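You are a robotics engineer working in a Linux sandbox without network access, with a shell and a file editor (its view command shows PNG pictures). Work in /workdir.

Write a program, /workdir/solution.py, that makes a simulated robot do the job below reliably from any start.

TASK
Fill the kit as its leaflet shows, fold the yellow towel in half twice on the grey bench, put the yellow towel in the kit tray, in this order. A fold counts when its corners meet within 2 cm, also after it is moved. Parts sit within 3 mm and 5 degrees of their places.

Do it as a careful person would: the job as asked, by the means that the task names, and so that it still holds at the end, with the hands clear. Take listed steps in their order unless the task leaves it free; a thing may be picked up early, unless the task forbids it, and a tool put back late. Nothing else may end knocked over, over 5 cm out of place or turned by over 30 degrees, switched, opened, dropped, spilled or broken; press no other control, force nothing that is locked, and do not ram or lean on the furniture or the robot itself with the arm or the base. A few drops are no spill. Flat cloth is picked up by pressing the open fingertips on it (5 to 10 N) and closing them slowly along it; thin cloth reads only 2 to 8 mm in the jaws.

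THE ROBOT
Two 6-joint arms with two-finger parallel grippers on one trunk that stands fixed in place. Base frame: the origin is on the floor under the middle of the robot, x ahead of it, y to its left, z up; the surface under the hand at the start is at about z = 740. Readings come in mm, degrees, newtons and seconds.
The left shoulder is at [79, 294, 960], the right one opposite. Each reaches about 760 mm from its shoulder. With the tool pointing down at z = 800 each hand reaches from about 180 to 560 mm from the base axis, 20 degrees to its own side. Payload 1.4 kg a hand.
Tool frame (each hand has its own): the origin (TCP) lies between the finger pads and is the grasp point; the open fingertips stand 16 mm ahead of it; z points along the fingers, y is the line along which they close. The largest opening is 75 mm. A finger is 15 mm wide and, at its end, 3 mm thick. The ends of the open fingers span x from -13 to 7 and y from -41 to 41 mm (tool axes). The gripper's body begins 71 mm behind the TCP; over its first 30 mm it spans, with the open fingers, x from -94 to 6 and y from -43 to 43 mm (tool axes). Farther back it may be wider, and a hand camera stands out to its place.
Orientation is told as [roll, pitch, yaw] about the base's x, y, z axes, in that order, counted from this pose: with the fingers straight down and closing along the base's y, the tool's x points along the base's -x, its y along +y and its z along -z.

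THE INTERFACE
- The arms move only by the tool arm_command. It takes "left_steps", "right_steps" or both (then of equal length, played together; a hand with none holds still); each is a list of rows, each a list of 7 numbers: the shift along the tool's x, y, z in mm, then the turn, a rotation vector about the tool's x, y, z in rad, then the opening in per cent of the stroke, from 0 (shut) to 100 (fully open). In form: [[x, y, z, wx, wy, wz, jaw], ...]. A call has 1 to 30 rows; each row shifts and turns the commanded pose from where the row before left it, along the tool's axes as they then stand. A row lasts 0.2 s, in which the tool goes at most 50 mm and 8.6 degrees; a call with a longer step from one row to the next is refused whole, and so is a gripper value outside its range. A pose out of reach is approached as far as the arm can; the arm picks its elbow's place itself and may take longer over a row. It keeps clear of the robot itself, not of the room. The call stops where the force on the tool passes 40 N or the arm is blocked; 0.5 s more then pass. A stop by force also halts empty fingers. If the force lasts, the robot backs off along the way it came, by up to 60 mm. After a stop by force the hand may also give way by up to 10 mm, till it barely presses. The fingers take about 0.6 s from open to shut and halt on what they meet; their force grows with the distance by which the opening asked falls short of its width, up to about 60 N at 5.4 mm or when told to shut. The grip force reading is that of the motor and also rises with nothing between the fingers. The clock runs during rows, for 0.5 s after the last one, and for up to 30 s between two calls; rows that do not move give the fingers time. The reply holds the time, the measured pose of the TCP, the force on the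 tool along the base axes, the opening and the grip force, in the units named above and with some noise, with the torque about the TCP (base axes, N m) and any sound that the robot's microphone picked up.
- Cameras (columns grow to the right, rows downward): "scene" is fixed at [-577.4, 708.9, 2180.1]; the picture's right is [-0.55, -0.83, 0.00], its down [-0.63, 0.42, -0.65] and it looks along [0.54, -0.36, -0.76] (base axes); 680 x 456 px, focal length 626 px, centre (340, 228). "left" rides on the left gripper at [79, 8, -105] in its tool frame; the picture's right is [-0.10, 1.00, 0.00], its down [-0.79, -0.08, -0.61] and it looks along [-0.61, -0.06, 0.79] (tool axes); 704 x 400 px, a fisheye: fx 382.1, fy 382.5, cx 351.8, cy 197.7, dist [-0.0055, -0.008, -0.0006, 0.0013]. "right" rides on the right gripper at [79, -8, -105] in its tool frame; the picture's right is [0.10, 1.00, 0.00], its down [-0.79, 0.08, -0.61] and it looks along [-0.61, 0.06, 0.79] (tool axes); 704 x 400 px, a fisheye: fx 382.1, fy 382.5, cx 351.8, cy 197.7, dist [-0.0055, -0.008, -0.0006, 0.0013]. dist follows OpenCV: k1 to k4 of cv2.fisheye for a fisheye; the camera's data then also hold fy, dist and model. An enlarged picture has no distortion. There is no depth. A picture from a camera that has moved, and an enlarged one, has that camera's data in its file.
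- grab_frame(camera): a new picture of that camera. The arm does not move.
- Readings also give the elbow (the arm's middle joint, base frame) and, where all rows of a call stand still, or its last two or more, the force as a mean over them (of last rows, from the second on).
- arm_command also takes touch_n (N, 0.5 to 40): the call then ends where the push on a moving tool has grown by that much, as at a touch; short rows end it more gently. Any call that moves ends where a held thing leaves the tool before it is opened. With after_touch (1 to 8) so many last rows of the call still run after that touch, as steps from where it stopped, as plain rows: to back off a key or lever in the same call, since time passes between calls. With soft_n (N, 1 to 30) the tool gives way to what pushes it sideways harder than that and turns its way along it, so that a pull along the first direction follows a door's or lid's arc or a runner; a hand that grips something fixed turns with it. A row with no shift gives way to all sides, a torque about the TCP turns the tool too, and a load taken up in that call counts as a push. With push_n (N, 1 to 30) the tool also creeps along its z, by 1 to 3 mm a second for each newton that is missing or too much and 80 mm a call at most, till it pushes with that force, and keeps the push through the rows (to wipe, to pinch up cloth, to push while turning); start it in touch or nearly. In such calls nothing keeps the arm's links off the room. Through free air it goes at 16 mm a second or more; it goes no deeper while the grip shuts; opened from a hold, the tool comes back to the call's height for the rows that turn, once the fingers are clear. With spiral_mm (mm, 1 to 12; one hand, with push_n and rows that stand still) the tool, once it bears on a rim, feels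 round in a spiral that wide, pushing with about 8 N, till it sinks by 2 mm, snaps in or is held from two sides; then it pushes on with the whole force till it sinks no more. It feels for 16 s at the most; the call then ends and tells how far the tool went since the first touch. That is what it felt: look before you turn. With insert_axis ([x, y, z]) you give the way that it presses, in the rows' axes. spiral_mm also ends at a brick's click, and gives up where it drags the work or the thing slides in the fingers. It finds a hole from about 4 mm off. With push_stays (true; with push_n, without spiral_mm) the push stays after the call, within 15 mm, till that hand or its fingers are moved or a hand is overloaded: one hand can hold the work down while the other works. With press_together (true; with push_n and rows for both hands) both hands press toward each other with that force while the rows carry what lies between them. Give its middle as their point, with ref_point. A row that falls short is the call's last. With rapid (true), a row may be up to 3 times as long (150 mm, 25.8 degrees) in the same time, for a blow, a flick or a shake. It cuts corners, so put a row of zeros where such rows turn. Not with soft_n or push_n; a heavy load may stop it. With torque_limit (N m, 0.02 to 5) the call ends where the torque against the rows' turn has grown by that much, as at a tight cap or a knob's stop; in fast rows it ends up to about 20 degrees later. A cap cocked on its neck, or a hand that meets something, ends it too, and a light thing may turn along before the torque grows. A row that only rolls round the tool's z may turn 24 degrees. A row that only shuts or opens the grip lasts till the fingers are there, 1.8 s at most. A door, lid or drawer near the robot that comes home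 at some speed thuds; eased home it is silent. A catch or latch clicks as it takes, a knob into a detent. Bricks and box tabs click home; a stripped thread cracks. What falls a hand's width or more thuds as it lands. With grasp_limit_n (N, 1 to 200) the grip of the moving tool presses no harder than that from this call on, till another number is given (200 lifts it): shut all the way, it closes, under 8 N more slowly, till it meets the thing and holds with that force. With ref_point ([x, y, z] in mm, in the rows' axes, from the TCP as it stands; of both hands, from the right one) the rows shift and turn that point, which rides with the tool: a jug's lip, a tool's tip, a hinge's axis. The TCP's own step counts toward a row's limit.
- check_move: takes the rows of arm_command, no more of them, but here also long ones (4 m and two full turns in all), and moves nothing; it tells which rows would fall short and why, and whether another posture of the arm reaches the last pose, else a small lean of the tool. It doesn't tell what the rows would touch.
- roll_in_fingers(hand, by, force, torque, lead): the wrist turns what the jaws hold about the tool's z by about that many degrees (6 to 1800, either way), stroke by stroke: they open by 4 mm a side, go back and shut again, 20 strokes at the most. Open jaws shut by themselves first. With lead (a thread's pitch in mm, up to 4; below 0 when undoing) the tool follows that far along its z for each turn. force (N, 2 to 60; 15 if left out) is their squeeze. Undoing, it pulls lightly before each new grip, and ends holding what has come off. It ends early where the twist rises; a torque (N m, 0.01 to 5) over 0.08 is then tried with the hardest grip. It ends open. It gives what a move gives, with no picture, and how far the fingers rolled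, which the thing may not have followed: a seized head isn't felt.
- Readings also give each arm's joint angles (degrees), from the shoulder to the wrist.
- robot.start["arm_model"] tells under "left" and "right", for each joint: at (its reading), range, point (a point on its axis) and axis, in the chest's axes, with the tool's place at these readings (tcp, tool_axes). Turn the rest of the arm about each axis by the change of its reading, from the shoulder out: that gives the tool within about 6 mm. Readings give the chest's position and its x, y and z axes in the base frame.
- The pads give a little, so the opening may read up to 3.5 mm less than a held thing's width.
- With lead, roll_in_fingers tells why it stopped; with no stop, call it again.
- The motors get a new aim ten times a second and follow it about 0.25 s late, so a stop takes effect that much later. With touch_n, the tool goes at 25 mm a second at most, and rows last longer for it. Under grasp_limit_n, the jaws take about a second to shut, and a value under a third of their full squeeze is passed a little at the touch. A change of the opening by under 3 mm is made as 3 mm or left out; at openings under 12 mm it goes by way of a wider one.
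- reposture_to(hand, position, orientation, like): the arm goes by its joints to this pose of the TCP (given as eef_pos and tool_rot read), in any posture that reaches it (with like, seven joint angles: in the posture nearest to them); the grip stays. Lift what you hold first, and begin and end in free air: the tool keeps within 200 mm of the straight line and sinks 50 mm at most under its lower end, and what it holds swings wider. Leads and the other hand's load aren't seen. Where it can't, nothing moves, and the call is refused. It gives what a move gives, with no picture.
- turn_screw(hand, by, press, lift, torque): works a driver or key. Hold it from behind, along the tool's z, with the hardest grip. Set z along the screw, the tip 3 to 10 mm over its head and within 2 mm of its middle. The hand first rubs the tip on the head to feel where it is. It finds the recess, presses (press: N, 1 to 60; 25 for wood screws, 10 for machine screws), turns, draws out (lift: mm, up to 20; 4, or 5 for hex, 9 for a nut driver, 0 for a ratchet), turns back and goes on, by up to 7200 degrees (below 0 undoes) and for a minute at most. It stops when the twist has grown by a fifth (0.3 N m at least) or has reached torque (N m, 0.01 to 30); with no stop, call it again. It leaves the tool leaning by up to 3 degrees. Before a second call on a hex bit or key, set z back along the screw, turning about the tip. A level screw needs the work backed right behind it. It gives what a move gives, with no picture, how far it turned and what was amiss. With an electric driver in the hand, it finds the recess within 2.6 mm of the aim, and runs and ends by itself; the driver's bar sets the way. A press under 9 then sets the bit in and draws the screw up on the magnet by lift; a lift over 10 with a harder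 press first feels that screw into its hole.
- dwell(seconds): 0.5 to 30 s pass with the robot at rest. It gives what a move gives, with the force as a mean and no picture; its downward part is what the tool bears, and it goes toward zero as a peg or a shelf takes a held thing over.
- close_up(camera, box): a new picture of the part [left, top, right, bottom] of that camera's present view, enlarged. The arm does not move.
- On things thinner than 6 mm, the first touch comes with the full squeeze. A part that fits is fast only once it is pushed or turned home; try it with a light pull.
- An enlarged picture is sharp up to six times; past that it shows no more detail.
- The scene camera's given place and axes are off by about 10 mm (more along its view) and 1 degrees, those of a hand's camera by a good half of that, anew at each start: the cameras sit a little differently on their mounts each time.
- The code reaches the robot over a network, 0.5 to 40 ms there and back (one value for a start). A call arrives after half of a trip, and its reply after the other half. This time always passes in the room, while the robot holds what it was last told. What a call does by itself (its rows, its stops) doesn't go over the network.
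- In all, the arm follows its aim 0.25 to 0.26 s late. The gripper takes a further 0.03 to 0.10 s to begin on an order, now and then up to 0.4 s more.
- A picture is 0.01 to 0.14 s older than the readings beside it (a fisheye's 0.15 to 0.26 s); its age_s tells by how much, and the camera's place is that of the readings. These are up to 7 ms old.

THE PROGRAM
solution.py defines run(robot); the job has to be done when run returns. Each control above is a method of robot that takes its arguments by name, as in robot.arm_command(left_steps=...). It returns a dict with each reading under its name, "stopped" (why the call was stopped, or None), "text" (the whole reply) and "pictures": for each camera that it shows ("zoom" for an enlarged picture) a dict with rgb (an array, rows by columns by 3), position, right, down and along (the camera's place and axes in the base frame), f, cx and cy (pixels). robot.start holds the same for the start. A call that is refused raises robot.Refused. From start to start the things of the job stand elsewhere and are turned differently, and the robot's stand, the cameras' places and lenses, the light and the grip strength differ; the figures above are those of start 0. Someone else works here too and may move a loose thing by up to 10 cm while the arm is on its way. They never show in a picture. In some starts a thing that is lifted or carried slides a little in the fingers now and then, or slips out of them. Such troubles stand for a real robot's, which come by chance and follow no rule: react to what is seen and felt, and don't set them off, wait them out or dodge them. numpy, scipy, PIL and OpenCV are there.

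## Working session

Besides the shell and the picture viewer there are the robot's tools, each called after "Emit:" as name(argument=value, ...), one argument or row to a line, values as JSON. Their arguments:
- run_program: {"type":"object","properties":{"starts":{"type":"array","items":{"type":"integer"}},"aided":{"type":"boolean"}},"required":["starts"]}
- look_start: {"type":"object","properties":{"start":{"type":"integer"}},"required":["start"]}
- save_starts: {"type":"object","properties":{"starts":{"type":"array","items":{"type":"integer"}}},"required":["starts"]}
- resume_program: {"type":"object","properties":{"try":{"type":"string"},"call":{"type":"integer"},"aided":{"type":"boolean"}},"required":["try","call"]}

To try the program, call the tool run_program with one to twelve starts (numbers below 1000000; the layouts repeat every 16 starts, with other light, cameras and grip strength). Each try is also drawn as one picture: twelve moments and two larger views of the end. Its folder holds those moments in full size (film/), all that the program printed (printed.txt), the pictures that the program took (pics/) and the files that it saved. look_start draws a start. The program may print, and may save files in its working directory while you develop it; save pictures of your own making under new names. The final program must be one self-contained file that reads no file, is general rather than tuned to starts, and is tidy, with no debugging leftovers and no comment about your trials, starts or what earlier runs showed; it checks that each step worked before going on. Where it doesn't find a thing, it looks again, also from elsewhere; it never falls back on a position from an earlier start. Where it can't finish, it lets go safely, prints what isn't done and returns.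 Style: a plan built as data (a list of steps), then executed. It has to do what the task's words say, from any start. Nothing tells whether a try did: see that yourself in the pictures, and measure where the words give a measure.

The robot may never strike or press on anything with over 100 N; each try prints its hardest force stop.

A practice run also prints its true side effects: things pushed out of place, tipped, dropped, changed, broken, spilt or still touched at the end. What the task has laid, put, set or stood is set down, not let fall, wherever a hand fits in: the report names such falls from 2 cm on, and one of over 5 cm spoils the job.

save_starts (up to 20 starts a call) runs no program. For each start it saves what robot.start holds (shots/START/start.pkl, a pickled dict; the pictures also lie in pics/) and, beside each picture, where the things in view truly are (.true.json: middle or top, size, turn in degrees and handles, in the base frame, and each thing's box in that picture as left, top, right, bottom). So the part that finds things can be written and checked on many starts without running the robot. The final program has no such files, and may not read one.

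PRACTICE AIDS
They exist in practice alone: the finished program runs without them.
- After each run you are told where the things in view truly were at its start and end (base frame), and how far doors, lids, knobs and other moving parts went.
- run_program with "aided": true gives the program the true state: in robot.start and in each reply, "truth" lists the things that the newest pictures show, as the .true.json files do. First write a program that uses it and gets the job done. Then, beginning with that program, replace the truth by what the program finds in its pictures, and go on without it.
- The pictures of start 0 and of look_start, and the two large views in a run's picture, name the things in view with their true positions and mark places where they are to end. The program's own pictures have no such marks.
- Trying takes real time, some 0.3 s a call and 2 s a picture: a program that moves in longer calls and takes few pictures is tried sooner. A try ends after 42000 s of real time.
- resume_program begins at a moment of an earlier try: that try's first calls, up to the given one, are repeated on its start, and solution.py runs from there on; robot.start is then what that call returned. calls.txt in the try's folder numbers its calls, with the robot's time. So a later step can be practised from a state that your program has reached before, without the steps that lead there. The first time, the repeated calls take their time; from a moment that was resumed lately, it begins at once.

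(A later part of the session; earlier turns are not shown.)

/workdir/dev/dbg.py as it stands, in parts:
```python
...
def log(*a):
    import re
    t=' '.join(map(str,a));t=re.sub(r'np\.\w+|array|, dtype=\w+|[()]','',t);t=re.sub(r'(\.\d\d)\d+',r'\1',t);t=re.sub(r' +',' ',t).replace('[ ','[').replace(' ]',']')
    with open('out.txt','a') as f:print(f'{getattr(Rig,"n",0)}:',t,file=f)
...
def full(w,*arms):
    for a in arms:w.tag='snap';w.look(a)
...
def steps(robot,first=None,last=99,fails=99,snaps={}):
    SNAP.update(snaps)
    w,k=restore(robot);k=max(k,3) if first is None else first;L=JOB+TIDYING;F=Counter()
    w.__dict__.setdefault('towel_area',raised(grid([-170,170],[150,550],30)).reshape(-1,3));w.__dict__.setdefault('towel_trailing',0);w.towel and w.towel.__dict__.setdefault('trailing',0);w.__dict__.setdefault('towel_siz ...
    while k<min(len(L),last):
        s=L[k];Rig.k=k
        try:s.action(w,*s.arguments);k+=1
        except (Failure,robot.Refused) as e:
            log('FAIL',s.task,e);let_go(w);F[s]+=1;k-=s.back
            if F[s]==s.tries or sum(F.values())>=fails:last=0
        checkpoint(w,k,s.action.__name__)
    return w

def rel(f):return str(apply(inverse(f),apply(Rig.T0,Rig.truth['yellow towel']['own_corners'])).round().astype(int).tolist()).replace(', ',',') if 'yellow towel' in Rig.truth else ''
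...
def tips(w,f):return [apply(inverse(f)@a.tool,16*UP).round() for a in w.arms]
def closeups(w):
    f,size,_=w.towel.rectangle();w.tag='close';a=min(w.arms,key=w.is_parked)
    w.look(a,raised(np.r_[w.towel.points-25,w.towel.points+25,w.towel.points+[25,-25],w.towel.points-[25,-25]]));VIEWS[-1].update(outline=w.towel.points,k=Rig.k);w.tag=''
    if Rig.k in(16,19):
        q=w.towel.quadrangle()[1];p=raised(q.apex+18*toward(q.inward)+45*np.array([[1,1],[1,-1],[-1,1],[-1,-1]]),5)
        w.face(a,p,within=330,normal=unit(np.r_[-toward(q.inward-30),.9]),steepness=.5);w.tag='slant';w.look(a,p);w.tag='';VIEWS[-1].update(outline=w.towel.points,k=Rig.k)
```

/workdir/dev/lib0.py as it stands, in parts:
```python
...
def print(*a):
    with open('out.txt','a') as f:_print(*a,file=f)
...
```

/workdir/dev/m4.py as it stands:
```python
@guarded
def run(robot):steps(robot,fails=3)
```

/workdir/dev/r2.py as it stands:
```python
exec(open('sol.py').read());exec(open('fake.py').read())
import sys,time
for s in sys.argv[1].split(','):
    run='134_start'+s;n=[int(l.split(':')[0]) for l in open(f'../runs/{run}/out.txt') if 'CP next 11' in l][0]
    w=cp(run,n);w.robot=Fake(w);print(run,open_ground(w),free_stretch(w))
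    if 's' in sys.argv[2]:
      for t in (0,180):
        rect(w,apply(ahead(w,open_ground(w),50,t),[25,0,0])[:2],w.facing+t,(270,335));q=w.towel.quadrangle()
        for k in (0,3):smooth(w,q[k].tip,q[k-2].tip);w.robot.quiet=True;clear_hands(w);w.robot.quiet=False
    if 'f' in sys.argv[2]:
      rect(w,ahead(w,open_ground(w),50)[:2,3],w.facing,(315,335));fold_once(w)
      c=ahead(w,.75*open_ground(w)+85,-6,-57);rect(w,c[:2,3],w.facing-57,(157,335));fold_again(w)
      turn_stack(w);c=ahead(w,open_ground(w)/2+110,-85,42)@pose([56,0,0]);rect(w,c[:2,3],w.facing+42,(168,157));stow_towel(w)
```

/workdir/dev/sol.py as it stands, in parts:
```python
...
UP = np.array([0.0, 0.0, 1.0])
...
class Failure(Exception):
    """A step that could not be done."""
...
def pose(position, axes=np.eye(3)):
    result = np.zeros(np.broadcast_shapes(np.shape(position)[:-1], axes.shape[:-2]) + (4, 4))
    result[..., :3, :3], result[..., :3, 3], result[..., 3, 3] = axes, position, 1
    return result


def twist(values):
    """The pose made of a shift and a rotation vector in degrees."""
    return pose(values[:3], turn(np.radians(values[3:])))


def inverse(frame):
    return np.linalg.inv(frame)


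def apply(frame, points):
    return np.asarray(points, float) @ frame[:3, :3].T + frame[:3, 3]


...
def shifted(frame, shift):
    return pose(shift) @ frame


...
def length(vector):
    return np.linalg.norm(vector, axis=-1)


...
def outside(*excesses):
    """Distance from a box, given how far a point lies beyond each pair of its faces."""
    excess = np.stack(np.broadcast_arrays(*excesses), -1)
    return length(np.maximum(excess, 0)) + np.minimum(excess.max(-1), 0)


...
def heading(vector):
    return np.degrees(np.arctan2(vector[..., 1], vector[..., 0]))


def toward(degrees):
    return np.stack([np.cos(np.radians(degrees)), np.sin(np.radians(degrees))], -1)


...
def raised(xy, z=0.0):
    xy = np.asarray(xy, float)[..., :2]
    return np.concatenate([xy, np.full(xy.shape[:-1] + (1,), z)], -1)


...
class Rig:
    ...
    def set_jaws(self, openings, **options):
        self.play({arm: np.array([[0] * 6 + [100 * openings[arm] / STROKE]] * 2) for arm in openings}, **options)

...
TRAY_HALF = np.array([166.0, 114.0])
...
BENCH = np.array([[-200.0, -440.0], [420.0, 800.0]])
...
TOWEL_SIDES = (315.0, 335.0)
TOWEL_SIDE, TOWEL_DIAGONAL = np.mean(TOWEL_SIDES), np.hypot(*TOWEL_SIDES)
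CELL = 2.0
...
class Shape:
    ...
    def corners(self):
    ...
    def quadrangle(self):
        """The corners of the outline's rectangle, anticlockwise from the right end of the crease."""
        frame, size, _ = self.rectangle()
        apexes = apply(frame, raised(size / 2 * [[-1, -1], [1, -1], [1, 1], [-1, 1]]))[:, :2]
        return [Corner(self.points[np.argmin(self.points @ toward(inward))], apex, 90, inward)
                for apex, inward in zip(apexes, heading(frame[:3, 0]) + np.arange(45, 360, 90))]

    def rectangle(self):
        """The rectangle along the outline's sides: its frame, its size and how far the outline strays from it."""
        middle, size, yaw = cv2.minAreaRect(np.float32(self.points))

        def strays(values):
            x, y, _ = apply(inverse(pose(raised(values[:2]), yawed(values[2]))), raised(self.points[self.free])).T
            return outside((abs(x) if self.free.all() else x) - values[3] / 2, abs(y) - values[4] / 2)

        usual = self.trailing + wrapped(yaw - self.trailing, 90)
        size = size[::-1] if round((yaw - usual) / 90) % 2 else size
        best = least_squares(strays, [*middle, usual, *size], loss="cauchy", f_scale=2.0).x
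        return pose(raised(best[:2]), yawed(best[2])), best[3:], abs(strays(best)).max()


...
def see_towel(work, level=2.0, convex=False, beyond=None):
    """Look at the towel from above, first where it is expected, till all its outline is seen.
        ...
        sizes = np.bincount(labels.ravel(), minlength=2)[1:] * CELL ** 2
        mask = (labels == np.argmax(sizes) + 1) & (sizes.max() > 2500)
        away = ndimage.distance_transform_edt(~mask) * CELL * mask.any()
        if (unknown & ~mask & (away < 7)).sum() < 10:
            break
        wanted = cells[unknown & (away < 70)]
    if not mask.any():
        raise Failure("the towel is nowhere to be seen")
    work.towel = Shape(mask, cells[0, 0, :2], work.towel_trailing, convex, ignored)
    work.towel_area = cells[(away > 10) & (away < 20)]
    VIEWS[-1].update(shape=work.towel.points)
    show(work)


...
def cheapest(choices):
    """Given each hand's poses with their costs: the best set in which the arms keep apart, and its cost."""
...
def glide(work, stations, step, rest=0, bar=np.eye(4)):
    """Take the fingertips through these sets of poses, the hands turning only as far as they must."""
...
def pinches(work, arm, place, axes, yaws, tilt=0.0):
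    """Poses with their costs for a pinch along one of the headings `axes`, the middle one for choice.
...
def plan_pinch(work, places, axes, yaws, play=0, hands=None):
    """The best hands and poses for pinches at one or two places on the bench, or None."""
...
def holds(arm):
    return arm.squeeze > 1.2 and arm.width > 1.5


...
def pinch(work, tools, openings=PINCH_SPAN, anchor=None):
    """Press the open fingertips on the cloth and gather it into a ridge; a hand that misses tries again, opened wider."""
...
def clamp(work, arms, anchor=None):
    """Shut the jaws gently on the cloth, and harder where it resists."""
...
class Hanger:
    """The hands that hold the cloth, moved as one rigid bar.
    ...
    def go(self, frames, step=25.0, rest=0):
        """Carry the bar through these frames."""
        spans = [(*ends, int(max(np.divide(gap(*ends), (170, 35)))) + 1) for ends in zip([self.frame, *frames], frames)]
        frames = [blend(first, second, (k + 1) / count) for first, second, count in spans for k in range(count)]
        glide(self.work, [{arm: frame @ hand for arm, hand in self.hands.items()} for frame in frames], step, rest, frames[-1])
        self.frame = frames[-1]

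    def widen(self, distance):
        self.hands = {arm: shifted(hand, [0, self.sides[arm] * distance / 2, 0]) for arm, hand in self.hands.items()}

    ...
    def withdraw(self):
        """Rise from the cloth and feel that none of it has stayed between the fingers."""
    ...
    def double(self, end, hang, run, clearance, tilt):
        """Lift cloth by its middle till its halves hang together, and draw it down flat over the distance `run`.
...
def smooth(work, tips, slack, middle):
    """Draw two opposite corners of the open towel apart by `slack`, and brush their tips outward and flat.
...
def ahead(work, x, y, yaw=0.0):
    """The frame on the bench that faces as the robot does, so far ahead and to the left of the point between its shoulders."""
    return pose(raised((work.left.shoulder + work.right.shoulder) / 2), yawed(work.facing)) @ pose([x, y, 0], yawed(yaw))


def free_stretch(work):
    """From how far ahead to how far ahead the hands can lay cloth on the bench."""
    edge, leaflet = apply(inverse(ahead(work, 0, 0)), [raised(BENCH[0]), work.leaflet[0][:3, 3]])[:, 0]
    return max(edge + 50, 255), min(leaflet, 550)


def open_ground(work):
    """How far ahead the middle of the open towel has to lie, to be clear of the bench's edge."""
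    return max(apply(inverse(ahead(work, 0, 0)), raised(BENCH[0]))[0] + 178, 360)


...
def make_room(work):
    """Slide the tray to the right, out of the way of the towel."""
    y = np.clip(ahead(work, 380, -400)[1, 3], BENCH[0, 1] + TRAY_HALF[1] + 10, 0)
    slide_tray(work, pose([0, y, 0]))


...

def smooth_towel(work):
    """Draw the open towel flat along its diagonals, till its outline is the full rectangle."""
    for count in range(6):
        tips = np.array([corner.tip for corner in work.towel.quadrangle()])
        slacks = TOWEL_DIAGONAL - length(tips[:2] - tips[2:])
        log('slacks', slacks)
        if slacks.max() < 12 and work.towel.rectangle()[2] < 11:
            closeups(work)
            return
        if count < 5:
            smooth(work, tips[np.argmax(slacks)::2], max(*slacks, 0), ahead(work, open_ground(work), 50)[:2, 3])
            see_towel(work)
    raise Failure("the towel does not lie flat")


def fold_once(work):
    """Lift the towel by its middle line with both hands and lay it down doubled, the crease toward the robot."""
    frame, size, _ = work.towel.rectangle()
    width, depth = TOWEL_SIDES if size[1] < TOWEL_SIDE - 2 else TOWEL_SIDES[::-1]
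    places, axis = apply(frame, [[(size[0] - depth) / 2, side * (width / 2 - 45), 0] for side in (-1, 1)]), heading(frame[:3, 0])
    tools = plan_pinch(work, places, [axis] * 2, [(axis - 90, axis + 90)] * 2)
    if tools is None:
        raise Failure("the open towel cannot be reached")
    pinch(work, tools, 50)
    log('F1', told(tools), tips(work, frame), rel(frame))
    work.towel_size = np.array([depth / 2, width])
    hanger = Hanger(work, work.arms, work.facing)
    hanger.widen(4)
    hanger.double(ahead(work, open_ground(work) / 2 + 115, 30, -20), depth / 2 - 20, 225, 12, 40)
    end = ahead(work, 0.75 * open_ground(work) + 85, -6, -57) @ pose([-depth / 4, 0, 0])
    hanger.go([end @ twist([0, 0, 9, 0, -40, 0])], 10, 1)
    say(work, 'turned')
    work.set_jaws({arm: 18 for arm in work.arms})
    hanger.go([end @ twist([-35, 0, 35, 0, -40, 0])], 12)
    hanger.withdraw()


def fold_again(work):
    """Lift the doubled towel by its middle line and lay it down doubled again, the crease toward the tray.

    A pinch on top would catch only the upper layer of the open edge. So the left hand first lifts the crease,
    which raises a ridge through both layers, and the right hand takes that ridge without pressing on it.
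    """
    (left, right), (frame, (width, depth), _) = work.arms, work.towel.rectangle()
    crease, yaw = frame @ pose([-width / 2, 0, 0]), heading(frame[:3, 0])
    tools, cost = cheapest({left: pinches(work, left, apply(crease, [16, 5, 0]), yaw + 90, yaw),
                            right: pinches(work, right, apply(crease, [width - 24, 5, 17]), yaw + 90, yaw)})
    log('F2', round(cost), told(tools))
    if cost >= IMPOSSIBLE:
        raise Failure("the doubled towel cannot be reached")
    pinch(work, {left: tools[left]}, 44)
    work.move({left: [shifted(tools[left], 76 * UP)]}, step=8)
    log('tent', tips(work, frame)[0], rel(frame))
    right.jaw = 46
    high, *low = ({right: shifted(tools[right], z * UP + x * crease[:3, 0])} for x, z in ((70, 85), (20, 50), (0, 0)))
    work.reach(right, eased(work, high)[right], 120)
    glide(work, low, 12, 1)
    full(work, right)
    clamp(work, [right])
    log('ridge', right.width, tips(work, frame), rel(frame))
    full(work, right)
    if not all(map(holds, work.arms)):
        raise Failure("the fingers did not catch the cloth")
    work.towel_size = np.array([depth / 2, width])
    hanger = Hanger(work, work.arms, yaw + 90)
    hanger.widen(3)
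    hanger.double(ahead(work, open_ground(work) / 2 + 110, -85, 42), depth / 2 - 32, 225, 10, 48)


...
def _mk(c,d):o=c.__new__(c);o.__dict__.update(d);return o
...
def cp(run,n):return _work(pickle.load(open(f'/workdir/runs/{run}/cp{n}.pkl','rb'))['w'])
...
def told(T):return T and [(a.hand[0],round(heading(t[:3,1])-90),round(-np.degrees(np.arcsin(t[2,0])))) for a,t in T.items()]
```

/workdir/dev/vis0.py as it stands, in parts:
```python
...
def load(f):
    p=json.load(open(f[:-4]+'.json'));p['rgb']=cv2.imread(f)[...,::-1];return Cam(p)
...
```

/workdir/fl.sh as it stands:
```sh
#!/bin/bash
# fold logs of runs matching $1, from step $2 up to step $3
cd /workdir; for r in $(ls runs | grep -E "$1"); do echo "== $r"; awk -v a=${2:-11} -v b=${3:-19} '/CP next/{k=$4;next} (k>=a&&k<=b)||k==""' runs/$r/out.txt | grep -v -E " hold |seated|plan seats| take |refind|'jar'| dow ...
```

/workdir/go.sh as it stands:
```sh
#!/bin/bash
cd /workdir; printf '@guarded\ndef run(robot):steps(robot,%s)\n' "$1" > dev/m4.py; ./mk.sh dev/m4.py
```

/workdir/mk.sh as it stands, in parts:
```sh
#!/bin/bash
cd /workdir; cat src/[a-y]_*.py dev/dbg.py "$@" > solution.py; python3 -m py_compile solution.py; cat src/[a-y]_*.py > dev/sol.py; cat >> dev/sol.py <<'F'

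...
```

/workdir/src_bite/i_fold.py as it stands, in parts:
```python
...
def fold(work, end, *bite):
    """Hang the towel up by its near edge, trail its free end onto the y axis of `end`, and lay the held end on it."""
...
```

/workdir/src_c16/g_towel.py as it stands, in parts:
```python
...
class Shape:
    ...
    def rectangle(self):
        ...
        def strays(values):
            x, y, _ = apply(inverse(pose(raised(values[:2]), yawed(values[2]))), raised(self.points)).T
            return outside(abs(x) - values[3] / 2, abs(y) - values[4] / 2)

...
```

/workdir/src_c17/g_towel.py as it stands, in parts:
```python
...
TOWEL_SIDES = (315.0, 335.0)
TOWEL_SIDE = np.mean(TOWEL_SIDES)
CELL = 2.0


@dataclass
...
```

```bash
cd /workdir && ./fl.sh '^146_start(0|1|3|4|5|6)$' 11 11 'stroked' 140 | head -120
```

```text
== 146_start0
226: slacks [58.8 40.7]
226: smooth ['r',-26,0,'l',-26,0] 59
237: shape 0.97 [-16 97] 14 [310 330] 17 [0,7,21,13] [[171,-25,1],[-129,-103,1],[-206,218,1],[65,254,1]]
237: slacks [26.3 25.7]
237: smooth ['r',-25,0,'l',-25,0] 26
248: shape 0.96 [-6 117] 14 [308 329] 15 [0,7,20,6] [[179,-7,1],[-122,-84,1],[-195,236,1],[77,274,1]]
248: slacks [27.4 22.3]
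248: smooth ['r',-26,0,'l',-26,0] 27
257: shape 0.96 [5 135] 14 [310 329] 14 [-2,7,20,6] [[189,12,1],[-111,-66,1],[-185,254,1],[87,295,1]]
257: slacks [24.8 21.2]
257: smooth ['r',-26,0,'l',-26,0] 25
269: shape 0.96 [11 150] 13 [308 329] 13 [-4,7,18,7] [[198,27,1],[-103,-51,1],[-176,271,1],[98,310,1]]
269: slacks [22.1 22.9]
269: smooth ['r',57,42,'l',57,0] 23
282: shape 0.94 [20 149] 13 [303 324] 20 [4,-9,28,-5] [[213,18,1],[-93,-40,1],[-175,274,1],[100,298,1]]
282: slacks [46.1 1.8]
282: FAIL smooth the towel the towel does not lie flat
341: slacks [67.9 45.4]
341: smooth ['r',-34,0,'l',-34,0] 68
352: shape 0.94 [-11 75] 9 [305 327] 16 [14,5,20,14] [[163,-66,2],[-116,-76,1],[-186,195,1],[87,228,5]]
352: slacks [47.2 31.8]
352: smooth ['r',-36,0,'l',-36,0] 47
363: shape 0.92 [-5 85] 7 [301 326] 21 [10,8,15,17] [[164,-54,2],[-109,-65,1],[-174,205,1],[103,244,1]]
363: slacks [41.2 41.1]
363: smooth ['r',-40,0,'l',-40,6] 41
374: shape 0.91 [7 101] 8 [301 319] 16 [12,7,8,15] [[176,-39,2],[-97,-49,1],[-162,221,1],[112,257,3]]
374: slacks [41.1 43.3]
374: smooth ['r',53,30,'l',53,0] 43
386: shape 0.95 [12 97] 9 [308 328] 15 [17,2,15,9] [[189,-43,2],[-97,-49,1],[-167,227,1],[113,254,1]]
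386: slacks [41.5 20.5]
386: smooth ['r',-40,0,'l',-40,12] 42
397: shape 0.93 [14 102] 9 [302 323] 13 [14,7,3,10] [[185,-37,2],[-91,-47,1],[-159,228,1],[130,270,1]]
397: slacks [34.7 34.1]
397: FAIL smooth the towel the towel does not lie flat
449: slacks [28.3 47.2]
449: smooth ['r',46,18,'l',46,0] 47
460: shape 0.97 [-17 45] 4 [309 331] 10 [3,3,13,7] [[152,-109,1],[-157,-133,1],[-185,194,1],[108,204,1]]
460: slacks [23.1 16.9]
460: smooth ['r',-40,0,'l',-40,9] 23
471: shape 0.97 [-7 59] 5 [310 330] 9 [2,2,11,8] [[163,-95,1],[-150,-123,1],[-176,204,1],[121,221,1]]
471: slacks [19.6 16.5]
471: smooth ['r',-39,0,'l',-39,9] 20
480: shape 0.98 [0 67] 4 [310 333] 8 [2,3,9,9] [[169,-87,1],[-143,-114,1],[-168,212,1],[129,229,1]]
480: slacks [15.9 17]
480: smooth ['r',48,24,'l',48,0] 17
492: shape 0.98 [12 55] 5 [310 332] 7 [3,2,8,5] [[186,-97,1],[-126,-128,1],[-158,202,1],[137,217,1]]
492: slacks [16.7 12.5]
492: smooth ['r',-39,0,'l',-39,15] 17
503: shape 0.98 [14 57] 6 [311 331] 7 [1,4,8,6] [[187,-95,1],[-126,-127,1],[-158,202,1],[141,220,1]]
503: slacks [15.1 16.1]
503: FAIL smooth the towel the towel does not lie flat
== 146_start1
252: slacks [33.2 52.5]
252: smooth ['r',38,12,'l',38,0] 53
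263: shape 0.95 [28 51] -4 [310 327] 16 [6,-1,3,1] [[173,-129,1],[-133,-106,3],[-112,228,5],[193,204,3]]
263: slacks [17.5 9.1]
263: smooth ['r',-47,0,'l',-47,15] 17
274: shape 0.96 [26 50] -4 [311 328] 10 [2,2,2,2] [[172,-129,1],[-140,-109,1],[-114,226,3],[193,204,3]]
274: slacks [11.4 10.8]
410: slacks [63.6 74.2]
410: smooth ['r',40,9,'l',40,0] 74
422: shape 0.93 [5 44] -5 [311 314] 13 [3,4,5,3] [[-173,-89,1],[-137,215,3],[169,192,1],[148,-122,4]]
422: slacks [26.6 24.6]
422: smooth ['r',-51,0,'l',-51,6] 27
436: shape 0.95 [7 49] -5 [319 313] 12 [1,7,-1,5] [[-175,-88,1],[-137,216,3],[179,197,1],[151,-117,4]]
436: slacks [12.3 24.8]
436: smooth ['r',41,9,'l',41,0] 25
448: shape 0.96 [9 45] -6 [324 313] 6 [3,4,1,3] [[-174,-90,1],[-140,216,3],[183,190,1],[154,-125,4]]
448: slacks [12.8 16.4]
448: smooth ['r',41,9,'l',41,0] 16
457: shape 0.97 [7 44] -6 [325 313] 6 [3,4,1,3] [[-174,-90,1],[-141,216,3],[183,190,1],[153,-125,4]]
457: slacks [12.4 14.9]
457: smooth ['r',40,9,'l',40,0] 15
466: shape 0.96 [7 45] -6 [325 313] 6 [4,6,-1,2] [[-174,-90,1],[-142,217,3],[183,190,1],[153,-125,4]]
466: slacks [12.4 16.4]
466: FAIL smooth the towel the towel does not lie flat
492: slacks [80.5 57.2]
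492: smooth ['l',-36,0,'r',-36,0] 81
501: shape 0.72 [-8 33] -172 [265 297] 25 [-13,15,-1,6] [[-126,-133,1],[-135,174,3],[108,211,4],[150,-83,4]]
501: slacks [48.8 82.4]
501: smooth ['l',48,0,'r',48,12] 82
510: shape 0.9 [-0 43] -180 [301 310] 21 [6,3,4,-8] [[-149,-116,1],[-153,197,3],[112,199,1],[175,-104,5]]
510: slacks [37.2 23]
510: smooth ['l',-43,3,'r',-43,0] 37
519: shape 0.86 [11 54] -179 [295 306] 17 [-3,3,-4,-4] [[-142,-105,1],[-140,201,3],[125,215,2],[182,-87,5]]
519: slacks [28.8 34]
519: smooth ['l',48,0,'r',48,18] 34
533: shape 0.89 [8 53] -180 [297 311] 24 [1,1,1,-11] [[-143,-107,1],[-144,207,3],[125,211,2],[186,-94,5]]
533: slacks [31.6 20.2]
533: smooth ['l',-44,3,'r',-44,0] 32
544: shape 0.88 [14 59] -179 [297 309] 22 [0,3,-1,-8] [[-139,-101,1],[-139,210,3],[128,219,2],[190,-84,5]]
544: slacks [30.2 25.6]
544: FAIL smooth the towel the towel does not lie flat
== 146_start3
235: slacks [74.4 49.6]
235: smooth ['r',-48,0,'l',-48,6] 74
246: shape 0.97 [40 203] -6 [310 332] 9 [1,3,12,5] [[180,19,1],[-129,49,2],[-94,382,2],[199,335,1]]
246: slacks [18.7 14.5]
246: smooth ['r',-47,0,'l',-47,6] 19
257: shape 0.97 [41 205] -6 [310 330] 9 [2,7,11,4] [[182,21,1],[-129,49,2],[-94,382,2],[199,337,1]]
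257: slacks [19.9 17.7]
257: smooth ['r',-230,0,'l',-50,9] 20
270: shape 0.97 [48 211] -6 [310 330] 8 [2,2,11,6] [[189,26,1],[-124,57,2],[-85,387,2],[208,341,1]]
270: slacks [18.6 14.6]
270: smooth ['r',-47,0,'l',-47,6] 19
281: shape 0.97 [43 207] -5 [312 330] 10 [0,4,14,8] [[188,25,1],[-128,52,2],[-88,384,2],[204,338,1]]
281: slacks [19.3 16.9]
281: smooth ['r',-231,0,'l',-51,9] 19
294: shape 0.97 [51 211] -7 [310 331] 9 [1,2,12,7] [[191,27,1],[-122,60,2],[-81,390,2],[211,343,1]]
294: slacks [18.3 15.8]
294: FAIL smooth the towel the towel does not lie flat
353: slacks [56.4 51.5]
353: smooth ['r',-42,0,'l',-42,0] 56
365: shape 0.96 [43 205] 3 [306 333] 7 [0,4,3,3] [[210,46,2],[-103,29,2],[-121,358,2],[191,378,1]]
365: slacks [11.6 14.6]
365: smooth ['r',47,18,'l',47,0] 15
376: shape 0.97 [36 212] 3 [311 331] 5 [2,2,7,2] [[204,52,2],[-109,35,2],[-129,369,2],[184,380,1]]
376: slacks [14.5 10.5]
376: smooth ['r',-40,0,'l',-40,0] 15
```

```bash
cd /workdir/dev && cat fake.py | head -40; cat > r6.py <<'EOF'
exec(open('sol.py').read());exec(open('fake.py').read())
import sys
for s in sys.argv[1].split(','):
    run='134_start'+s;n=[int(l.split(':')[0]) for l in open(f'../runs/{run}/out.txt') if 'CP next 11' in l][0]
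    w=cp(run,n);A=inverse(ahead(w,0,0));print(run,round(open_ground(w)),'edge',apply(A,raised(BENCH[0]))[0].round(),'leaflet',apply(A,w.leaflet[0][:3,3]).round(),round(w.leaflet[1]))
    for yaw in(0,-10,-20,-28,-36,-46):
      o=[]
      for x in (300,325,350,375):
        for y in (-25,25):
          frame=ahead(w,x,y,yaw);width=157;crease=frame@pose([-width/2,0,0]);Y=heading(frame[:3,0])
          tools,cost=cheapest({w.left:pinches(w,w.left,apply(crease,[14,5,0]),Y+90,Y),w.right:pinches(w,w.right,apply(crease,[width-22,5,17]),Y+90,Y)})
          o.append(f'{cost:5.0f}'+'(%3d,%3d)'%tuple(t[2] for t in told(tools)))
        o.append('|')
      print('%3d'%yaw,'near %3.0f'%(168*abs(np.sin(np.radians(yaw)))+79*np.cos(np.radians(yaw))),*o)
EOF
python3 r6.py 7,0
```

```text
# offline kinematic stand-in: exec after sol.py
class Fake:
    class Refused(Exception):pass
    def __init__(s,w):s.w=w;s.tr=[];s.quiet=False;s.c={};s.c0={a:a.command for a in w.arms}
    def arm_command(s,**k):
        w=s.w;r={'stopped':None,'text':''};P={}
        n=max(len(k.get(a.hand+'_steps',[])) for a in w.arms)
        for a in w.arms:
            t=a.read_tool;c=s.c.setdefault(a,s.c0[a]);L=[]
            for row in k.get(a.hand+'_steps',[[0]*6+[a.jaw/.75]]*n):
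                s.c[a]=c=c@pose(row[:3],turn(np.array(row[3:6])));t=c if apply(a.true_pose(c),16*UP)[2]>-4 else t;L.append(t)
            P[a]=a.true_pose(np.array(L))
            r[a.hand+'_eef_pos']=t[:3,3];r[a.hand+'_tool_rot']=Rotation.from_matrix(t[:3,:3]@FINGERS_DOWN).as_euler('xyz',degrees=True);r[a.hand+'_width']=max(row[6]*.75,0 if k.get('grasp_limit_n')==200 else 4);r[a.hand+'_grip_force']=20*(row[6]<5)
        ap=np.diag(arms_apart(*P.items())).min()
        s.tr.append(P)
        if not s.quiet:print(n,'apart %.0f'%ap,*[f"| {apply(P[a][-1],16*UP).round().astype(int)} {told({a:P[a][-1]})[0][1:]} sl {a.slack(P[a]).min():.0f} rm {hand_room(w,a,P[a]).min():.0f}" for a in w.arms])
        return r
def say(w,t,*a):print('--',t)
def rel(*a):return ''
def snap(*a):pass
def full(*a):pass
def C():return np.zeros(0)
SETTLE=[]
def lying_end(w,g,*a):return g
def see_towel(*a,**k):pass
def rect(w,c,yaw,size):
    cells=grid([-400,-500],[500,800],CELL);l=apply(inverse(pose(raised(c),yawed(yaw))),raised(cells))
    w.towel=Shape((abs(l[...,:2])<np.array(size)/2).all(-1),cells[0,0],yaw,False,cells[...,0]>9999)
def tips(*a):return ['','']
def peek(*a):pass
Rig.look=lambda *a,**k:None
134_start7 413 edge 235.0 leaflet [677. 153.   0.] 214
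  0 near  79  1105( 51, -3)  1108(  0,  6) |  1102( 18, -3)  1107( 18, 18) |  1101( 33, 24)  1101( 33, 24) |  1100( 33, 24)  1102( 30, 21) |
-10 near 107  1114( -3,  3)  1117(  3,  6) |  1102( 18, -3)  1104( 21,  3) |  1102( 21,  0)  1103( 30, 21) |  1103( 30, 21)  1104( 30, 18) |
-20 near 132  1108( 54,  0)  1107( 54,  0) |   104( 33,-12)  1102( 21,  0) |    94( 45, -3)  1104( 30, 18) |  1101( 21,  3)  1103( 30, 18) |
-28 near 149  1104( 18,  0)  1104( 18,  0) |    67( 36,-15)    68( 42, -9) |    67( 42, -9)  1102( 21,  3) |  1100( 21,  0)  1103( 30, 18) |
-36 near 163    69( 30,-24)    69( 30,-24) |    66( 39,-12)    66( 39,-12) |    65( 39,-12)    79( 42, -6) |    79( 42, -6)  1103( 30, 18) |
-46 near 176    66( 39,-12)    68( 39,-12) |    66( 39,-12)    68( 39,-12) |    66( 39,-12)    68( 39,-12) |    66( 36,-15)    82( 42, -6) |
134_start0 367 edge 189.0 leaflet [637.  41.   0.] 214
  0 near  79  1102( 48, -6)  1107(  3,  9) |  1101( 18, -3)  1106( 18, 18) |  1099( 30, 24)  1100( 33, 24) |  1099( 33, 24)  1099( 33, 24) |
-10 near 107  1101( 48, -6)  1105( 48, -3) |  1100( 48, -6)  1103( 21,  3) |  1094( 45,  0)  1099( 33, 24) |  1101( 33, 24)  1101( 30, 21) |
-20 near 132  1100( 54,  0)  1100( 48, -6) |    99( 33,-12)  1102( 21,  3) |    82( 45, -3)  1101( 30, 21) |  1100( 30, 21)  1101( 30, 21) |
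-28 near 149  1099( 48, -6)  1099( 48, -6) |    66( 36,-15)    67( 42, -9) |    67( 42, -9)  1101( 21,  3) |  1092( 45,  0)  1102( 30, 18) |
-36 near 163    68( 27,-27)    68( 27,-27) |    65( 36,-15)    65( 36,-15) |    64( 36,-15)    69( 45, -6) |    69( 45, -6)  1103( 30, 18) |
-46 near 176    66( 36,-15)    68( 36,-15) |    66( 36,-15)    69( 36,-15) |    66( 36,-15)    69( 36,-15) |    67( 36,-15)    81( 45, -6) |
```

```bash
cd /workdir/dev && cat > r6.py <<'EOF'
exec(open('sol.py').read());exec(open('fake.py').read())
import sys,os
for s in '0 1 3 4 5 6 7 10 11 13 14 15'.split():
    run='146_start'+s
    if not os.path.exists('../runs/'+run):continue
    n=[int(l.split(':')[0]) for l in open(f'../runs/{run}/out.txt') if 'CP next 11' in l][0]
    w=cp(run,n);A=inverse(ahead(w,0,0));print(run,round(open_ground(w)),'facing',round(w.facing,1),'edge',apply(A,raised(BENCH[0]))[0].round(),'leaflet',apply(A,w.leaflet[0][:3,3]).round()[:2],round(heading((A@w.leaflet[0])[:3,0])),'tray',apply(A@w.tray,[0,114,0]).round()[:2])
    if s not in sys.argv[1].split(','):continue
    for yaw in(-26,-32):
      for y in (-40,-15,10,35):
        o=[]
        for x in range(295,396,10):
          frame=ahead(w,x,y,yaw);width=157;crease=frame@pose([-width/2,0,0]);Y=heading(frame[:3,0])
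          tools,cost=cheapest({w.left:pinches(w,w.left,apply(crease,[14,5,0]),Y+90,Y),w.right:pinches(w,w.right,apply(crease,[width-22,5,17]),Y+90,Y)})
          o.append(f'{cost:4.0f}' if cost<999 else '   .')
        print(yaw,'%3d'%y,*o)
EOF
python3 r6.py 7
```

```text
146_start0 367 facing -0.3 edge 189.0 leaflet [637.  41.] 7 tray [ 392. -202.]
146_start1 360 facing -0.1 edge 143.0 leaflet [582. -22.] 4 tray [ 350. -203.]
146_start3 360 facing 0.0 edge 123.0 leaflet [578.  -5.] -7 tray [ 329. -282.]
146_start4 360 facing 0.5 edge 120.0 leaflet [576. -16.] 0 tray [ 329. -285.]
146_start6 381 facing -0.7 edge 203.0 leaflet [ 642. -155.] -3 tray [ 403. -285.]
146_start7 413 facing -0.6 edge 235.0 leaflet [677. 153.] 7 tray [ 436. -198.]
-26 -40    .  110   81   66   66   66   67   85  105    .    .
-26 -15    .    .   92   67   67   73   93    .    .    .    .
-26  10    .    .    .   81   80   93    .    .    .    .    .
-26  35    .    .    .   90  116    .    .    .    .    .    .
-32 -40   87   69   66   66   66   66   65   67   79  105    .
-32 -15   89   70   67   66   66   66   67   85  114    .    .
-32  10  104   76   67   66   66   70   93    .    .    .    .
-32  35  116   84   68   68   80  102    .    .    .    .    .
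146_start10 360 facing 0.2 edge 174.0 leaflet [ 567. -124.] 2 tray [ 379. -281.]
146_start11 412 facing -0.1 edge 234.0 leaflet [ 663. -100.] 0 tray [ 440. -251.]
146_start13 360 facing -0.5 edge 182.0 leaflet [658. 101.] 1 tray [ 385. -250.]
146_start14 360 facing 0.2 edge 172.0 leaflet [576.  63.] 1 tray [ 379. -253.]
146_start15 411 facing -0.3 edge 233.0 leaflet [696.  11.] -2 tray [ 439. -283.]
```

```bash
cd /workdir/dev && cat > u5.py <<'EOF'
exec(open('sol.py').read())
D=pickle.load(open('open.pkl','rb'));R=[]
for r,n,p,share,C in D:
    s=_mk(Shape,dict(points=p,trailing=0,free=np.ones(len(p),bool)));cs=s.corners()
    if share<.93:continue
    Q=s.quadrangle();tips=np.array([q.tip for q in Q]);sl=(TOWEL_DIAGONAL-length(tips[:2]-tips[2:])).max()
    if sl>21:continue
    for q in Q:
        c=min(cs,key=lambda c:length(c.tip-q.tip));k=np.argmin(length(C[:,:2]-q.tip));t=C[k]
        d=(p-q.tip)@toward(q.inward);W=[np.ptp(p[d<h]@toward(q.inward+90)) for h in(3,6,10)]
        R.append((c.angle,c.bluntness,q.bluntness,*W,(t[:2]-q.tip)@toward(q.inward),t[2],int(r),n,k))
R=np.array(R);bad=R[:,6]>3;print(len(R),bad.sum())
print('good pct',*[np.percentile(R[~bad,:6],p,axis=0) for p in(5,50,95,99,100)],sep='\n')
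print(R[bad].round().astype(int))
EOF
python3 u5.py
```

```text
264 23
good pct
[79.   0.  -0.9  9.6 14.5 22.2]
[88.7  4.2  3.  11.5 17.5 25.8]
[97.5  8.4  8.  13.9 21.7 30.4]
[104.   11.8   9.7  16.   25.3  33.3]
[105.1  13.1  11.3  19.5  25.4  36.1]
[[104   6  11  37  43  49   9   1   0 471   3]
 [ 98   8   9  33  40  45  12   1   0 480   3]
 [ 89  12   8  31  37  45  15   1   0 492   3]
 [ 93   9   8  33  39  46  12   1   0 503   3]
 [ 86   4   1  12  17  25   4   9  10 470   1]
 [ 86   4   1  10  15  23   5   9  10 485   1]
 [ 91   4   5  10  16  24   4   9  10 557   1]
 [110   5  15  39  42  52  11   1  11 790   1]
 [ 78   4  -6  10  14  22   7  19  15 282   1]
 [109   5  13  39  44  51  11   1  15 282   3]
 [ 87   5   1  10  15  25   5  18  15 293   1]
 [107   6  11  20  42  51  14   1  15 293   3]
 [ 86   1  -3  11  18  22   6  18  15 305   1]
 [102   9  12  39  47  53  10   1  15 305   3]
 [ 87   4  -2  11  17  26   4  18  15 310   1]
 [104   8  11  37  45  53  11   1  15 310   3]
 [111   3  12  37  44  50   8   1   3 246   3]
 [107   5  11  36  40  47   9   1   3 257   3]
 [100   9  11  35  44  51  10   1   3 270   3]
 [103   7  14  38  45  51   6   1   3 281   3]
 [ 97  10  12  35  41  51   8   1   3 294   3]
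 [104   6  10  33  40  49  10   1   3 299   3]
 [ 87  -1  -1  10  14  19   5  11   6 300   0]]
```

```bash
cd /workdir && cp -r src src_c19 && ./ed <<'EOF'
g=F('g')
g.rep('''    def rectangle(self):
''','''    def is_dog_eared(self, corner):
        """Whether the outline is as broad at this corner as where a tip has been turned in."""
        end = self.points[(self.points - corner.tip) @ toward(corner.inward) < 6]
        return np.ptp(end @ toward(corner.inward + 90)) > 31

    def rectangle(self):
''')
g.rep('outside((abs(x) if self.free.all() else x) - values[3] / 2,','outside(abs(x) - values[3] / 2,')
g.rep("work.towel_trailing, convex, ignored)","work.towel_trailing, convex, ignored | (cells[..., 0] < BENCH[0, 0] + 12))")
i=F('i')
i.rep('BENCH[0, 1] + TRAY_HALF[1] + 10, 0)','BENCH[0, 1] + 0.75 * TRAY_HALF[1], 0)')
i.sub('def free_stretch','def open_ground','')
i.sub('def smooth_towel','def fold_again','''def smooth_towel(work):
    """Draw the open towel flat along its diagonals, till its outline is the full rectangle."""
    brushed = set()
    for count in range(5):
        corners = work.towel.quadrangle()
        tips = np.array([corner.tip for corner in corners])
        slacks = TOWEL_DIAGONAL - length(tips[:2] - tips[2:])
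        dog_ears = {k % 2 for k, corner in enumerate(corners) if work.towel.is_dog_eared(corner)}
        log('slacks', slacks, dog_ears or '')
        if slacks.max() < 11 and work.towel.rectangle()[2] < 11 + count and not dog_ears:
            closeups(work)
            return
        if count == 4 or dog_ears & brushed:
            break
        diagonal = min(dog_ears, default=np.argmax(slacks))
        smooth(work, tips[diagonal::2], max(slacks[diagonal] + 6, 0), ahead(work, open_ground(work), 50)[:2, 3])
        brushed.add(diagonal)
        see_towel(work)
    raise Failure("the towel does not lie flat")


def fold_once(work):
    """Lift the towel by its middle line with both hands and lay it down doubled, the crease toward the robot.

    It is laid slantwise, so that both hands have room side by side for the second fold.
    """
    frame, size, _ = work.towel.rectangle()
    width, depth = TOWEL_SIDES if size[1] < TOWEL_SIDE - 2 else TOWEL_SIDES[::-1]
    places, axis = apply(frame, [[(size[0] - depth) / 2, side * (width / 2 - 45), 0] for side in (-1, 1)]), heading(frame[:3, 0])
    tools = plan_pinch(work, places, [axis] * 2, [(axis - 90, axis + 90)] * 2, 10)
    if tools is None:
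        raise Failure("the open towel cannot be reached")
    pinch(work, tools, 50)
    log('F1', told(tools), tips(work, frame), rel(frame))
    work.towel_size = np.array([depth / 2, width])
    hanger = Hanger(work, work.arms, work.facing)
    hanger.widen(4)
    end = ahead(work, open_ground(work) / 2 + 92, 26, -32)
    hanger.double(end, depth / 2 - 20, 225, 12, 40)
    work.set_jaws({arm: 18 for arm in work.arms})
    hanger.go([end @ twist([-35, 0, 35, 0, -40, 0])], 12)
    hanger.withdraw()


''')
i.rep('''    full(work, right)
    clamp(work, [right])
    log('ridge', right.width, tips(work, frame), rel(frame))
    full(work, right)
    if not all(map(holds, work.arms)):
''','''    full(work, right)
    clamp(work, [right])
    if right.width < 3.4 * LAYER:
        full(work, right)
        work.set_jaws({right: 54})
        glide(work, [{right: shifted(tools[right], -12 * UP)}], 6, 1)
        clamp(work, [right])
    log('ridge', right.width, tips(work, frame), rel(frame))
    full(work, right)
    if not holds(left) or right.width < 3.4 * LAYER:
''')
i.rep("[16, 5, 0]","[13, 5, 0]")
g.rep('TOWEL_SIDE, TOWEL_DIAGONAL = np.mean(TOWEL_SIDES), np.hypot(*TOWEL_SIDES)','''TOWEL_SIDE = np.mean(TOWEL_SIDES)
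# An outline's corners are rounded, so its diagonal falls a little short of the cloth's.
TOWEL_DIAGONAL = np.hypot(*TOWEL_SIDES) - 7
LAYER = 1.15''')
d=F('dev/dbg.py')
d.rep("sum(F.values())>=fails","sum(v for q,v in F.items() if q.action not in(smooth_towel,spread_towel) and L.index(q)>8)>=fails")
EOF
grep -n "TOWEL_DIAGONAL" src/*.py; sed -i 's/c=ahead(w,.75\*open_ground(w)+85,-6,-57);rect(w,c\[:2,3\],w.facing-57/c=ahead(w,open_ground(w)\/2+92,26,-32)@pose([64,0,0]);rect(w,c[:2,3],w.facing-32/; s/,free_stretch(w))/);w.tray[1,3]=max(w.tray[1,3]-38,ahead(w,380,-400)[1,3])/' dev/r2.py; ./go.sh 'fails=1,snaps={12:"hung laid",14:"laid"}'; cd dev; python3 r2.py 1,7 f | cut -c1-130
```

```text
src/g_towel.py:8:TOWEL_DIAGONAL = np.hypot(*TOWEL_SIDES) - 7
src/i_fold.py:122:        slacks = TOWEL_DIAGONAL - length(tips[:2] - tips[2:])
134_start1 360
27 apart 283 | [ 13 295  81] (-90, 0) sl 14 rm 10 | [-213 -570  204] (-65, 0) sl 13 rm 10
29 apart 292 | [ 13 295  81] (-90, 0) sl 35 rm 10 | [  16 -190   82] (-270, 9) sl 13 rm 10
8 apart 38 | [ 16 174  54] (-90, 0) sl 36 rm 10 | [ 16 -70  55] (90, 9) sl 39 rm 10
4 apart 39 | [ 14 175   8] (-90, 0) sl 39 rm 10 | [ 14 -71   9] (90, 9) sl 42 rm 10
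2 apart 39 | [ 13 175  -3] (-90, 0) sl 45 rm 7 | [ 14 -71  -2] (90, 9) sl 48 rm 7
6 apart 39 | [ 13 175  -3] (-90, 0) sl 46 rm 7 | [ 14 -71  -2] (90, 9) sl 49 rm 7
13 apart 39 | [ 13 175  -3] (-90, 0) sl 46 rm 7 | [ 14 -71  -2] (90, 9) sl 49 rm 7
pinch ('r', 4) ('l', 4)
F1 [('r', 90, 9), ('l', -90, 0)] ['', ''] 
13 apart 43 | [ 15 178 166] (-90, 0) sl 15 rm 8 | [ 15 -74 166] (90, 9) sl 18 rm 7
16 apart 47 | [184  14 144] (-122, 0) sl 13 rm 10 | [  56 -197  148] (57, 9) sl 20 rm 10
-- hung
25 apart 40 | [ -8 136   6] (-122, 0) sl 14 rm 8 | [-137  -78    8] (58, 8) sl 27 rm 4
-- laid
2 apart 62 | [ -8 136   6] (-122, 0) sl 27 rm 8 | [-137  -78    8] (58, 8) sl 50 rm 10
4 apart 57 | [-37 154  35] (-122, 0) sl 18 rm 10 | [-166  -56   38] (58, 9) sl 50 rm 10
8 apart 80 | [-11 191 109] (-122, 0) sl 20 rm 10 | [-190  -95  113] (58, 9) sl 44 rm 5
2 apart 123 | [-11 191 109] (-122, 0) sl 21 rm 10 | [-190  -95  113] (58, 9) sl 46 rm 10
-- free
F2 67 [('l', -32, 39), ('r', -32, -12)]
24 apart 122 | [-11 191 109] (-122, 0) sl 21 rm 10 | [-213 -570  203] (-65, 0) sl 13 rm 10
22 apart 346 | [-71  34  86] (-32, 39) sl 22 rm 10 | [-213 -570  203] (-65, 0) sl 13 rm 10
3 apart 350 | [-71  34  56] (-32, 39) sl 40 rm 10 | [-213 -570  203] (-65, 0) sl 13 rm 10
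4 apart 356 | [-72  35  13] (-32, 39) sl 38 rm 10 | [-213 -570  203] (-65, 0) sl 13 rm 10
2 apart 364 | [-72  35   2] (-32, 39) sl 38 rm 8 | [-213 -570  203] (-65, 0) sl 13 rm 10
9 apart 368 | [-77  40  -3] (-32, 37) sl 38 rm 3 | [-213 -570  203] (-65, 0) sl 13 rm 10
12 apart 368 | [-77  40  -3] (-32, 37) sl 38 rm 3 | [-213 -570  203] (-65, 0) sl 13 rm 10
pinch ('l', 4)
14 apart 349 | [-66  32  84] (-32, 39) sl 38 rm 3 | [-213 -570  203] (-65, 0) sl 13 rm 10
tent  
26 apart 62 | [-66  32  84] (-32, 39) sl 42 rm 10 | [ 92 -64 103] (-31, 2) sl 13 rm 10
12 apart 27 | [-66  32  84] (-32, 39) sl 42 rm 10 | [ 29 -29  15] (-32, -12) sl 7 rm 5
12 apart 27 | [-66  32  84] (-32, 39) sl 42 rm 10 | [ 29 -29  15] (-32, -12) sl 20 rm 10
pinch ('r', 4)
ridge 4 ['', ''] 
11 apart 28 | [-66  33 161] (-32, 40) sl 40 rm 10 | [ 30 -31 158] (-32, -11) sl 13 rm 10
12 apart 39 | [ 76 112 143] (-47, 39) sl 52 rm 10 | [154  26 143] (-47, -10) sl 21 rm 10
-- hung
25 apart 28 | [-92 -37   6] (-47, 38) sl 47 rm 8 | [ -15 -125    7] (-45, -17) sl 11 rm 0
-- laid
2 apart 53 | [-92 -37   6] (-47, 38) sl 50 rm 8 | [ -15 -125    7] (-45, -17) sl 59 rm 3
13 apart 43 | [-125   29  107] (-48, 24) sl 51 rm 7 | [ -15 -125    7] (-45, -17) sl 59 rm 3
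2 apart 109 | [-125   29  107] (-48, 24) sl 53 rm 10 | [ -15 -125    7] (-45, -17) sl 59 rm 3
23 apart 110 | [-221  575  204] (65, 0) sl 11 rm 9 | [ -15 -125    7] (-45, -17) sl 59 rm 3
-- alone
17 apart 496 | [-221  575  204] (65, 0) sl 11 rm 9 | [  37 -159   12] (22, -10) sl 14 rm 10
6 apart 528 | [-221  575  204] (65, 0) sl 11 rm 9 | [  41 -169   12] (21, -10) sl 13 rm 10
-- turned
6 apart 531 | [-221  575  204] (65, 0) sl 11 rm 9 | [  44 -178   12] (21, -10) sl 12 rm 10
pinch ('r', 4)
30 apart 519 | [-221  575  204] (65, 0) sl 11 rm 9 | [ 110 -390   27] (22, -5) sl 8 rm 6
1 apart 576 | [-221  575  204] (65, 0) sl 11 rm 9 | [ 110 -390   27] (22, -5) sl 16 rm 10
6 apart 571 | [-221  575  204] (65, 0) sl 11 rm 9 | [ 106 -378   31] (22, -5) sl 17 rm 10
13 apart 573 | [-221  575  204] (65, 0) sl 11 rm 9 | [ 126 -453   92] (21, -7) sl 11 rm 9
-- out
134_start7 412.73986182384186
19 apart 428 | [-19 292  81] (90, 0) sl 7 rm 5 | [-305 -571  207] (-66, 0) sl 16 rm 10
29 apart 270 | [-19 292  81] (90, 0) sl 32 rm 10 | [ -20 -193   80] (90, 0) sl 15 rm 10
8 apart 36 | [-15 169  54] (89, 0) sl 15 rm 10 | [-21 -73  53] (89, 0) sl 25 rm 10
4 apart 38 | [-19 170   8] (89, 0) sl 15 rm 10 | [-22 -74   7] (89, 0) sl 28 rm 10
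2 apart 38 | [-20 170  -3] (89, 0) sl 15 rm 7 | [-22 -74  -4] (89, 0) sl 32 rm 6
7 apart 38 | [-20 170  -3] (89, 0) sl 15 rm 7 | [-22 -74  -4] (89, 0) sl 33 rm 6
13 apart 38 | [-20 170  -3] (89, 0) sl 15 rm 7 | [-22 -74  -4] (89, 0) sl 33 rm 6
pinch ('r', 4) ('l', 4)
F1 [('r', 89, 0), ('l', 89, 0)] ['', ''] 
13 apart 37 | [-19 173 166] (89, 0) sl 15 rm 7 | [-22 -75 166] (89, 0) sl 17 rm 6
14 apart 38 | [126   7 148] (57, 0) sl 7 rm 5 | [  -9 -201  148] (57, 0) sl 11 rm 9
-- hung
23 apart 34 | [-67 132   6] (57, 0) sl 18 rm 7 | [-198  -79    8] (57, -1) sl 15 rm 10
-- laid
2 apart 54 | [-67 132   6] (57, 0) sl 36 rm 7 | [-198  -79    8] (57, -1) sl 57 rm 10
4 apart 41 | [-96 150  35] (57, 0) sl 28 rm 10 | [-228  -60   36] (58, 7) sl 54 rm 10
8 apart 51 | [-70 186 109] (57, 0) sl 30 rm 10 | [-251  -97  113] (57, 0) sl 38 rm 8
2 apart 87 | [-70 186 109] (57, 0) sl 30 rm 10 | [-251  -97  113] (57, 0) sl 38 rm 10
-- free
F2 71 [('l', -33, 42), ('r', -33, -9)]
24 apart 88 | [-70 186 109] (57, 0) sl 30 rm 10 | [-305 -570  203] (-66, 0) sl 16 rm 10
21 apart 360 | [-131   31   86] (-33, 42) sl 29 rm 10 | [-305 -570  203] (-66, 0) sl 16 rm 10
3 apart 364 | [-132   32   56] (-33, 42) sl 41 rm 10 | [-305 -570  203] (-66, 0) sl 16 rm 10
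4 apart 368 | [-132   32   13] (-33, 42) sl 40 rm 10 | [-305 -570  203] (-66, 0) sl 16 rm 10
2 apart 376 | [-132   32    2] (-33, 42) sl 40 rm 7 | [-305 -570  203] (-66, 0) sl 16 rm 10
10 apart 379 | [-138   36   -3] (-33, 40) sl 39 rm 3 | [-305 -570  203] (-66, 0) sl 16 rm 10
12 apart 379 | [-138   36   -3] (-33, 40) sl 39 rm 3 | [-305 -570  203] (-66, 0) sl 16 rm 10
pinch ('l', 4)
15 apart 364 | [-127   30   85] (-33, 42) sl 39 rm 3 | [-305 -570  203] (-66, 0) sl 16 rm 10
tent  
25 apart 61 | [-127   30   85] (-33, 42) sl 44 rm 10 | [ 30 -69 102] (-32, 4) sl 15 rm 10
11 apart 20 | [-127   30   85] (-33, 42) sl 44 rm 10 | [-31 -32  17] (-33, -9) sl 12 rm 10
12 apart 27 | [-127   30   85] (-33, 42) sl 44 rm 10 | [-31 -32  17] (-33, -9) sl 12 rm 10
pinch ('r', 4)
ridge 4 ['', ''] 
15 apart 22 | [-127   30  161] (-33, 43) sl 41 rm 10 | [-29 -34 161] (-32, -8) sl 28 rm 10
12 apart 36 | [ 16 108 143] (-48, 42) sl 53 rm 10 | [ 94  21 143] (-48, -7) sl 30 rm 10
-- hung
26 apart 31 | [-154  -42    7] (-47, 26) sl 45 rm 5 | [ -76 -129    8] (-48, -9) sl 24 rm 3
-- laid
2 apart 37 | [-154  -42    7] (-47, 26) sl 45 rm 6 | [ -76 -129    8] (-48, -9) sl 54 rm 10
13 apart 31 | [-185   26  107] (-48, 24) sl 48 rm 8 | [ -76 -129    8] (-48, -9) sl 54 rm 10
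2 apart 71 | [-185   26  107] (-48, 24) sl 57 rm 10 | [ -76 -129    8] (-48, -9) sl 54 rm 10
24 apart 72 | [-303  574  204] (65, 0) sl 15 rm 10 | [ -76 -129    8] (-48, -9) sl 54 rm 10
-- alone
21 apart 468 | [-303  574  204] (65, 0) sl 15 rm 10 | [  35 -159    8] (18, 6) sl 23 rm 10
6 apart 519 | [-303  574  204] (65, 0) sl 15 rm 10 | [  40 -170   11] (18, 6) sl 24 rm 10
-- turned
6 apart 523 | [-303  574  204] (65, 0) sl 15 rm 10 | [  43 -180   11] (18, 6) sl 23 rm 10
pinch ('r', 4)
30 apart 512 | [-303  574  204] (65, 0) sl 15 rm 10 | [ 114 -389   27] (18, 14) sl 7 rm 5
1 apart 573 | [-303  574  204] (65, 0) sl 15 rm 10 | [ 114 -389   27] (18, 14) sl 14 rm 10
6 apart 569 | [-303  574  204] (65, 0) sl 15 rm 10 | [ 111 -377   31] (18, 14) sl 15 rm 10
13 apart 571 | [-303  574  204] (65, 0) sl 15 rm 10 | [ 134 -452   93] (17, 13) sl 10 rm 8
-- out
```

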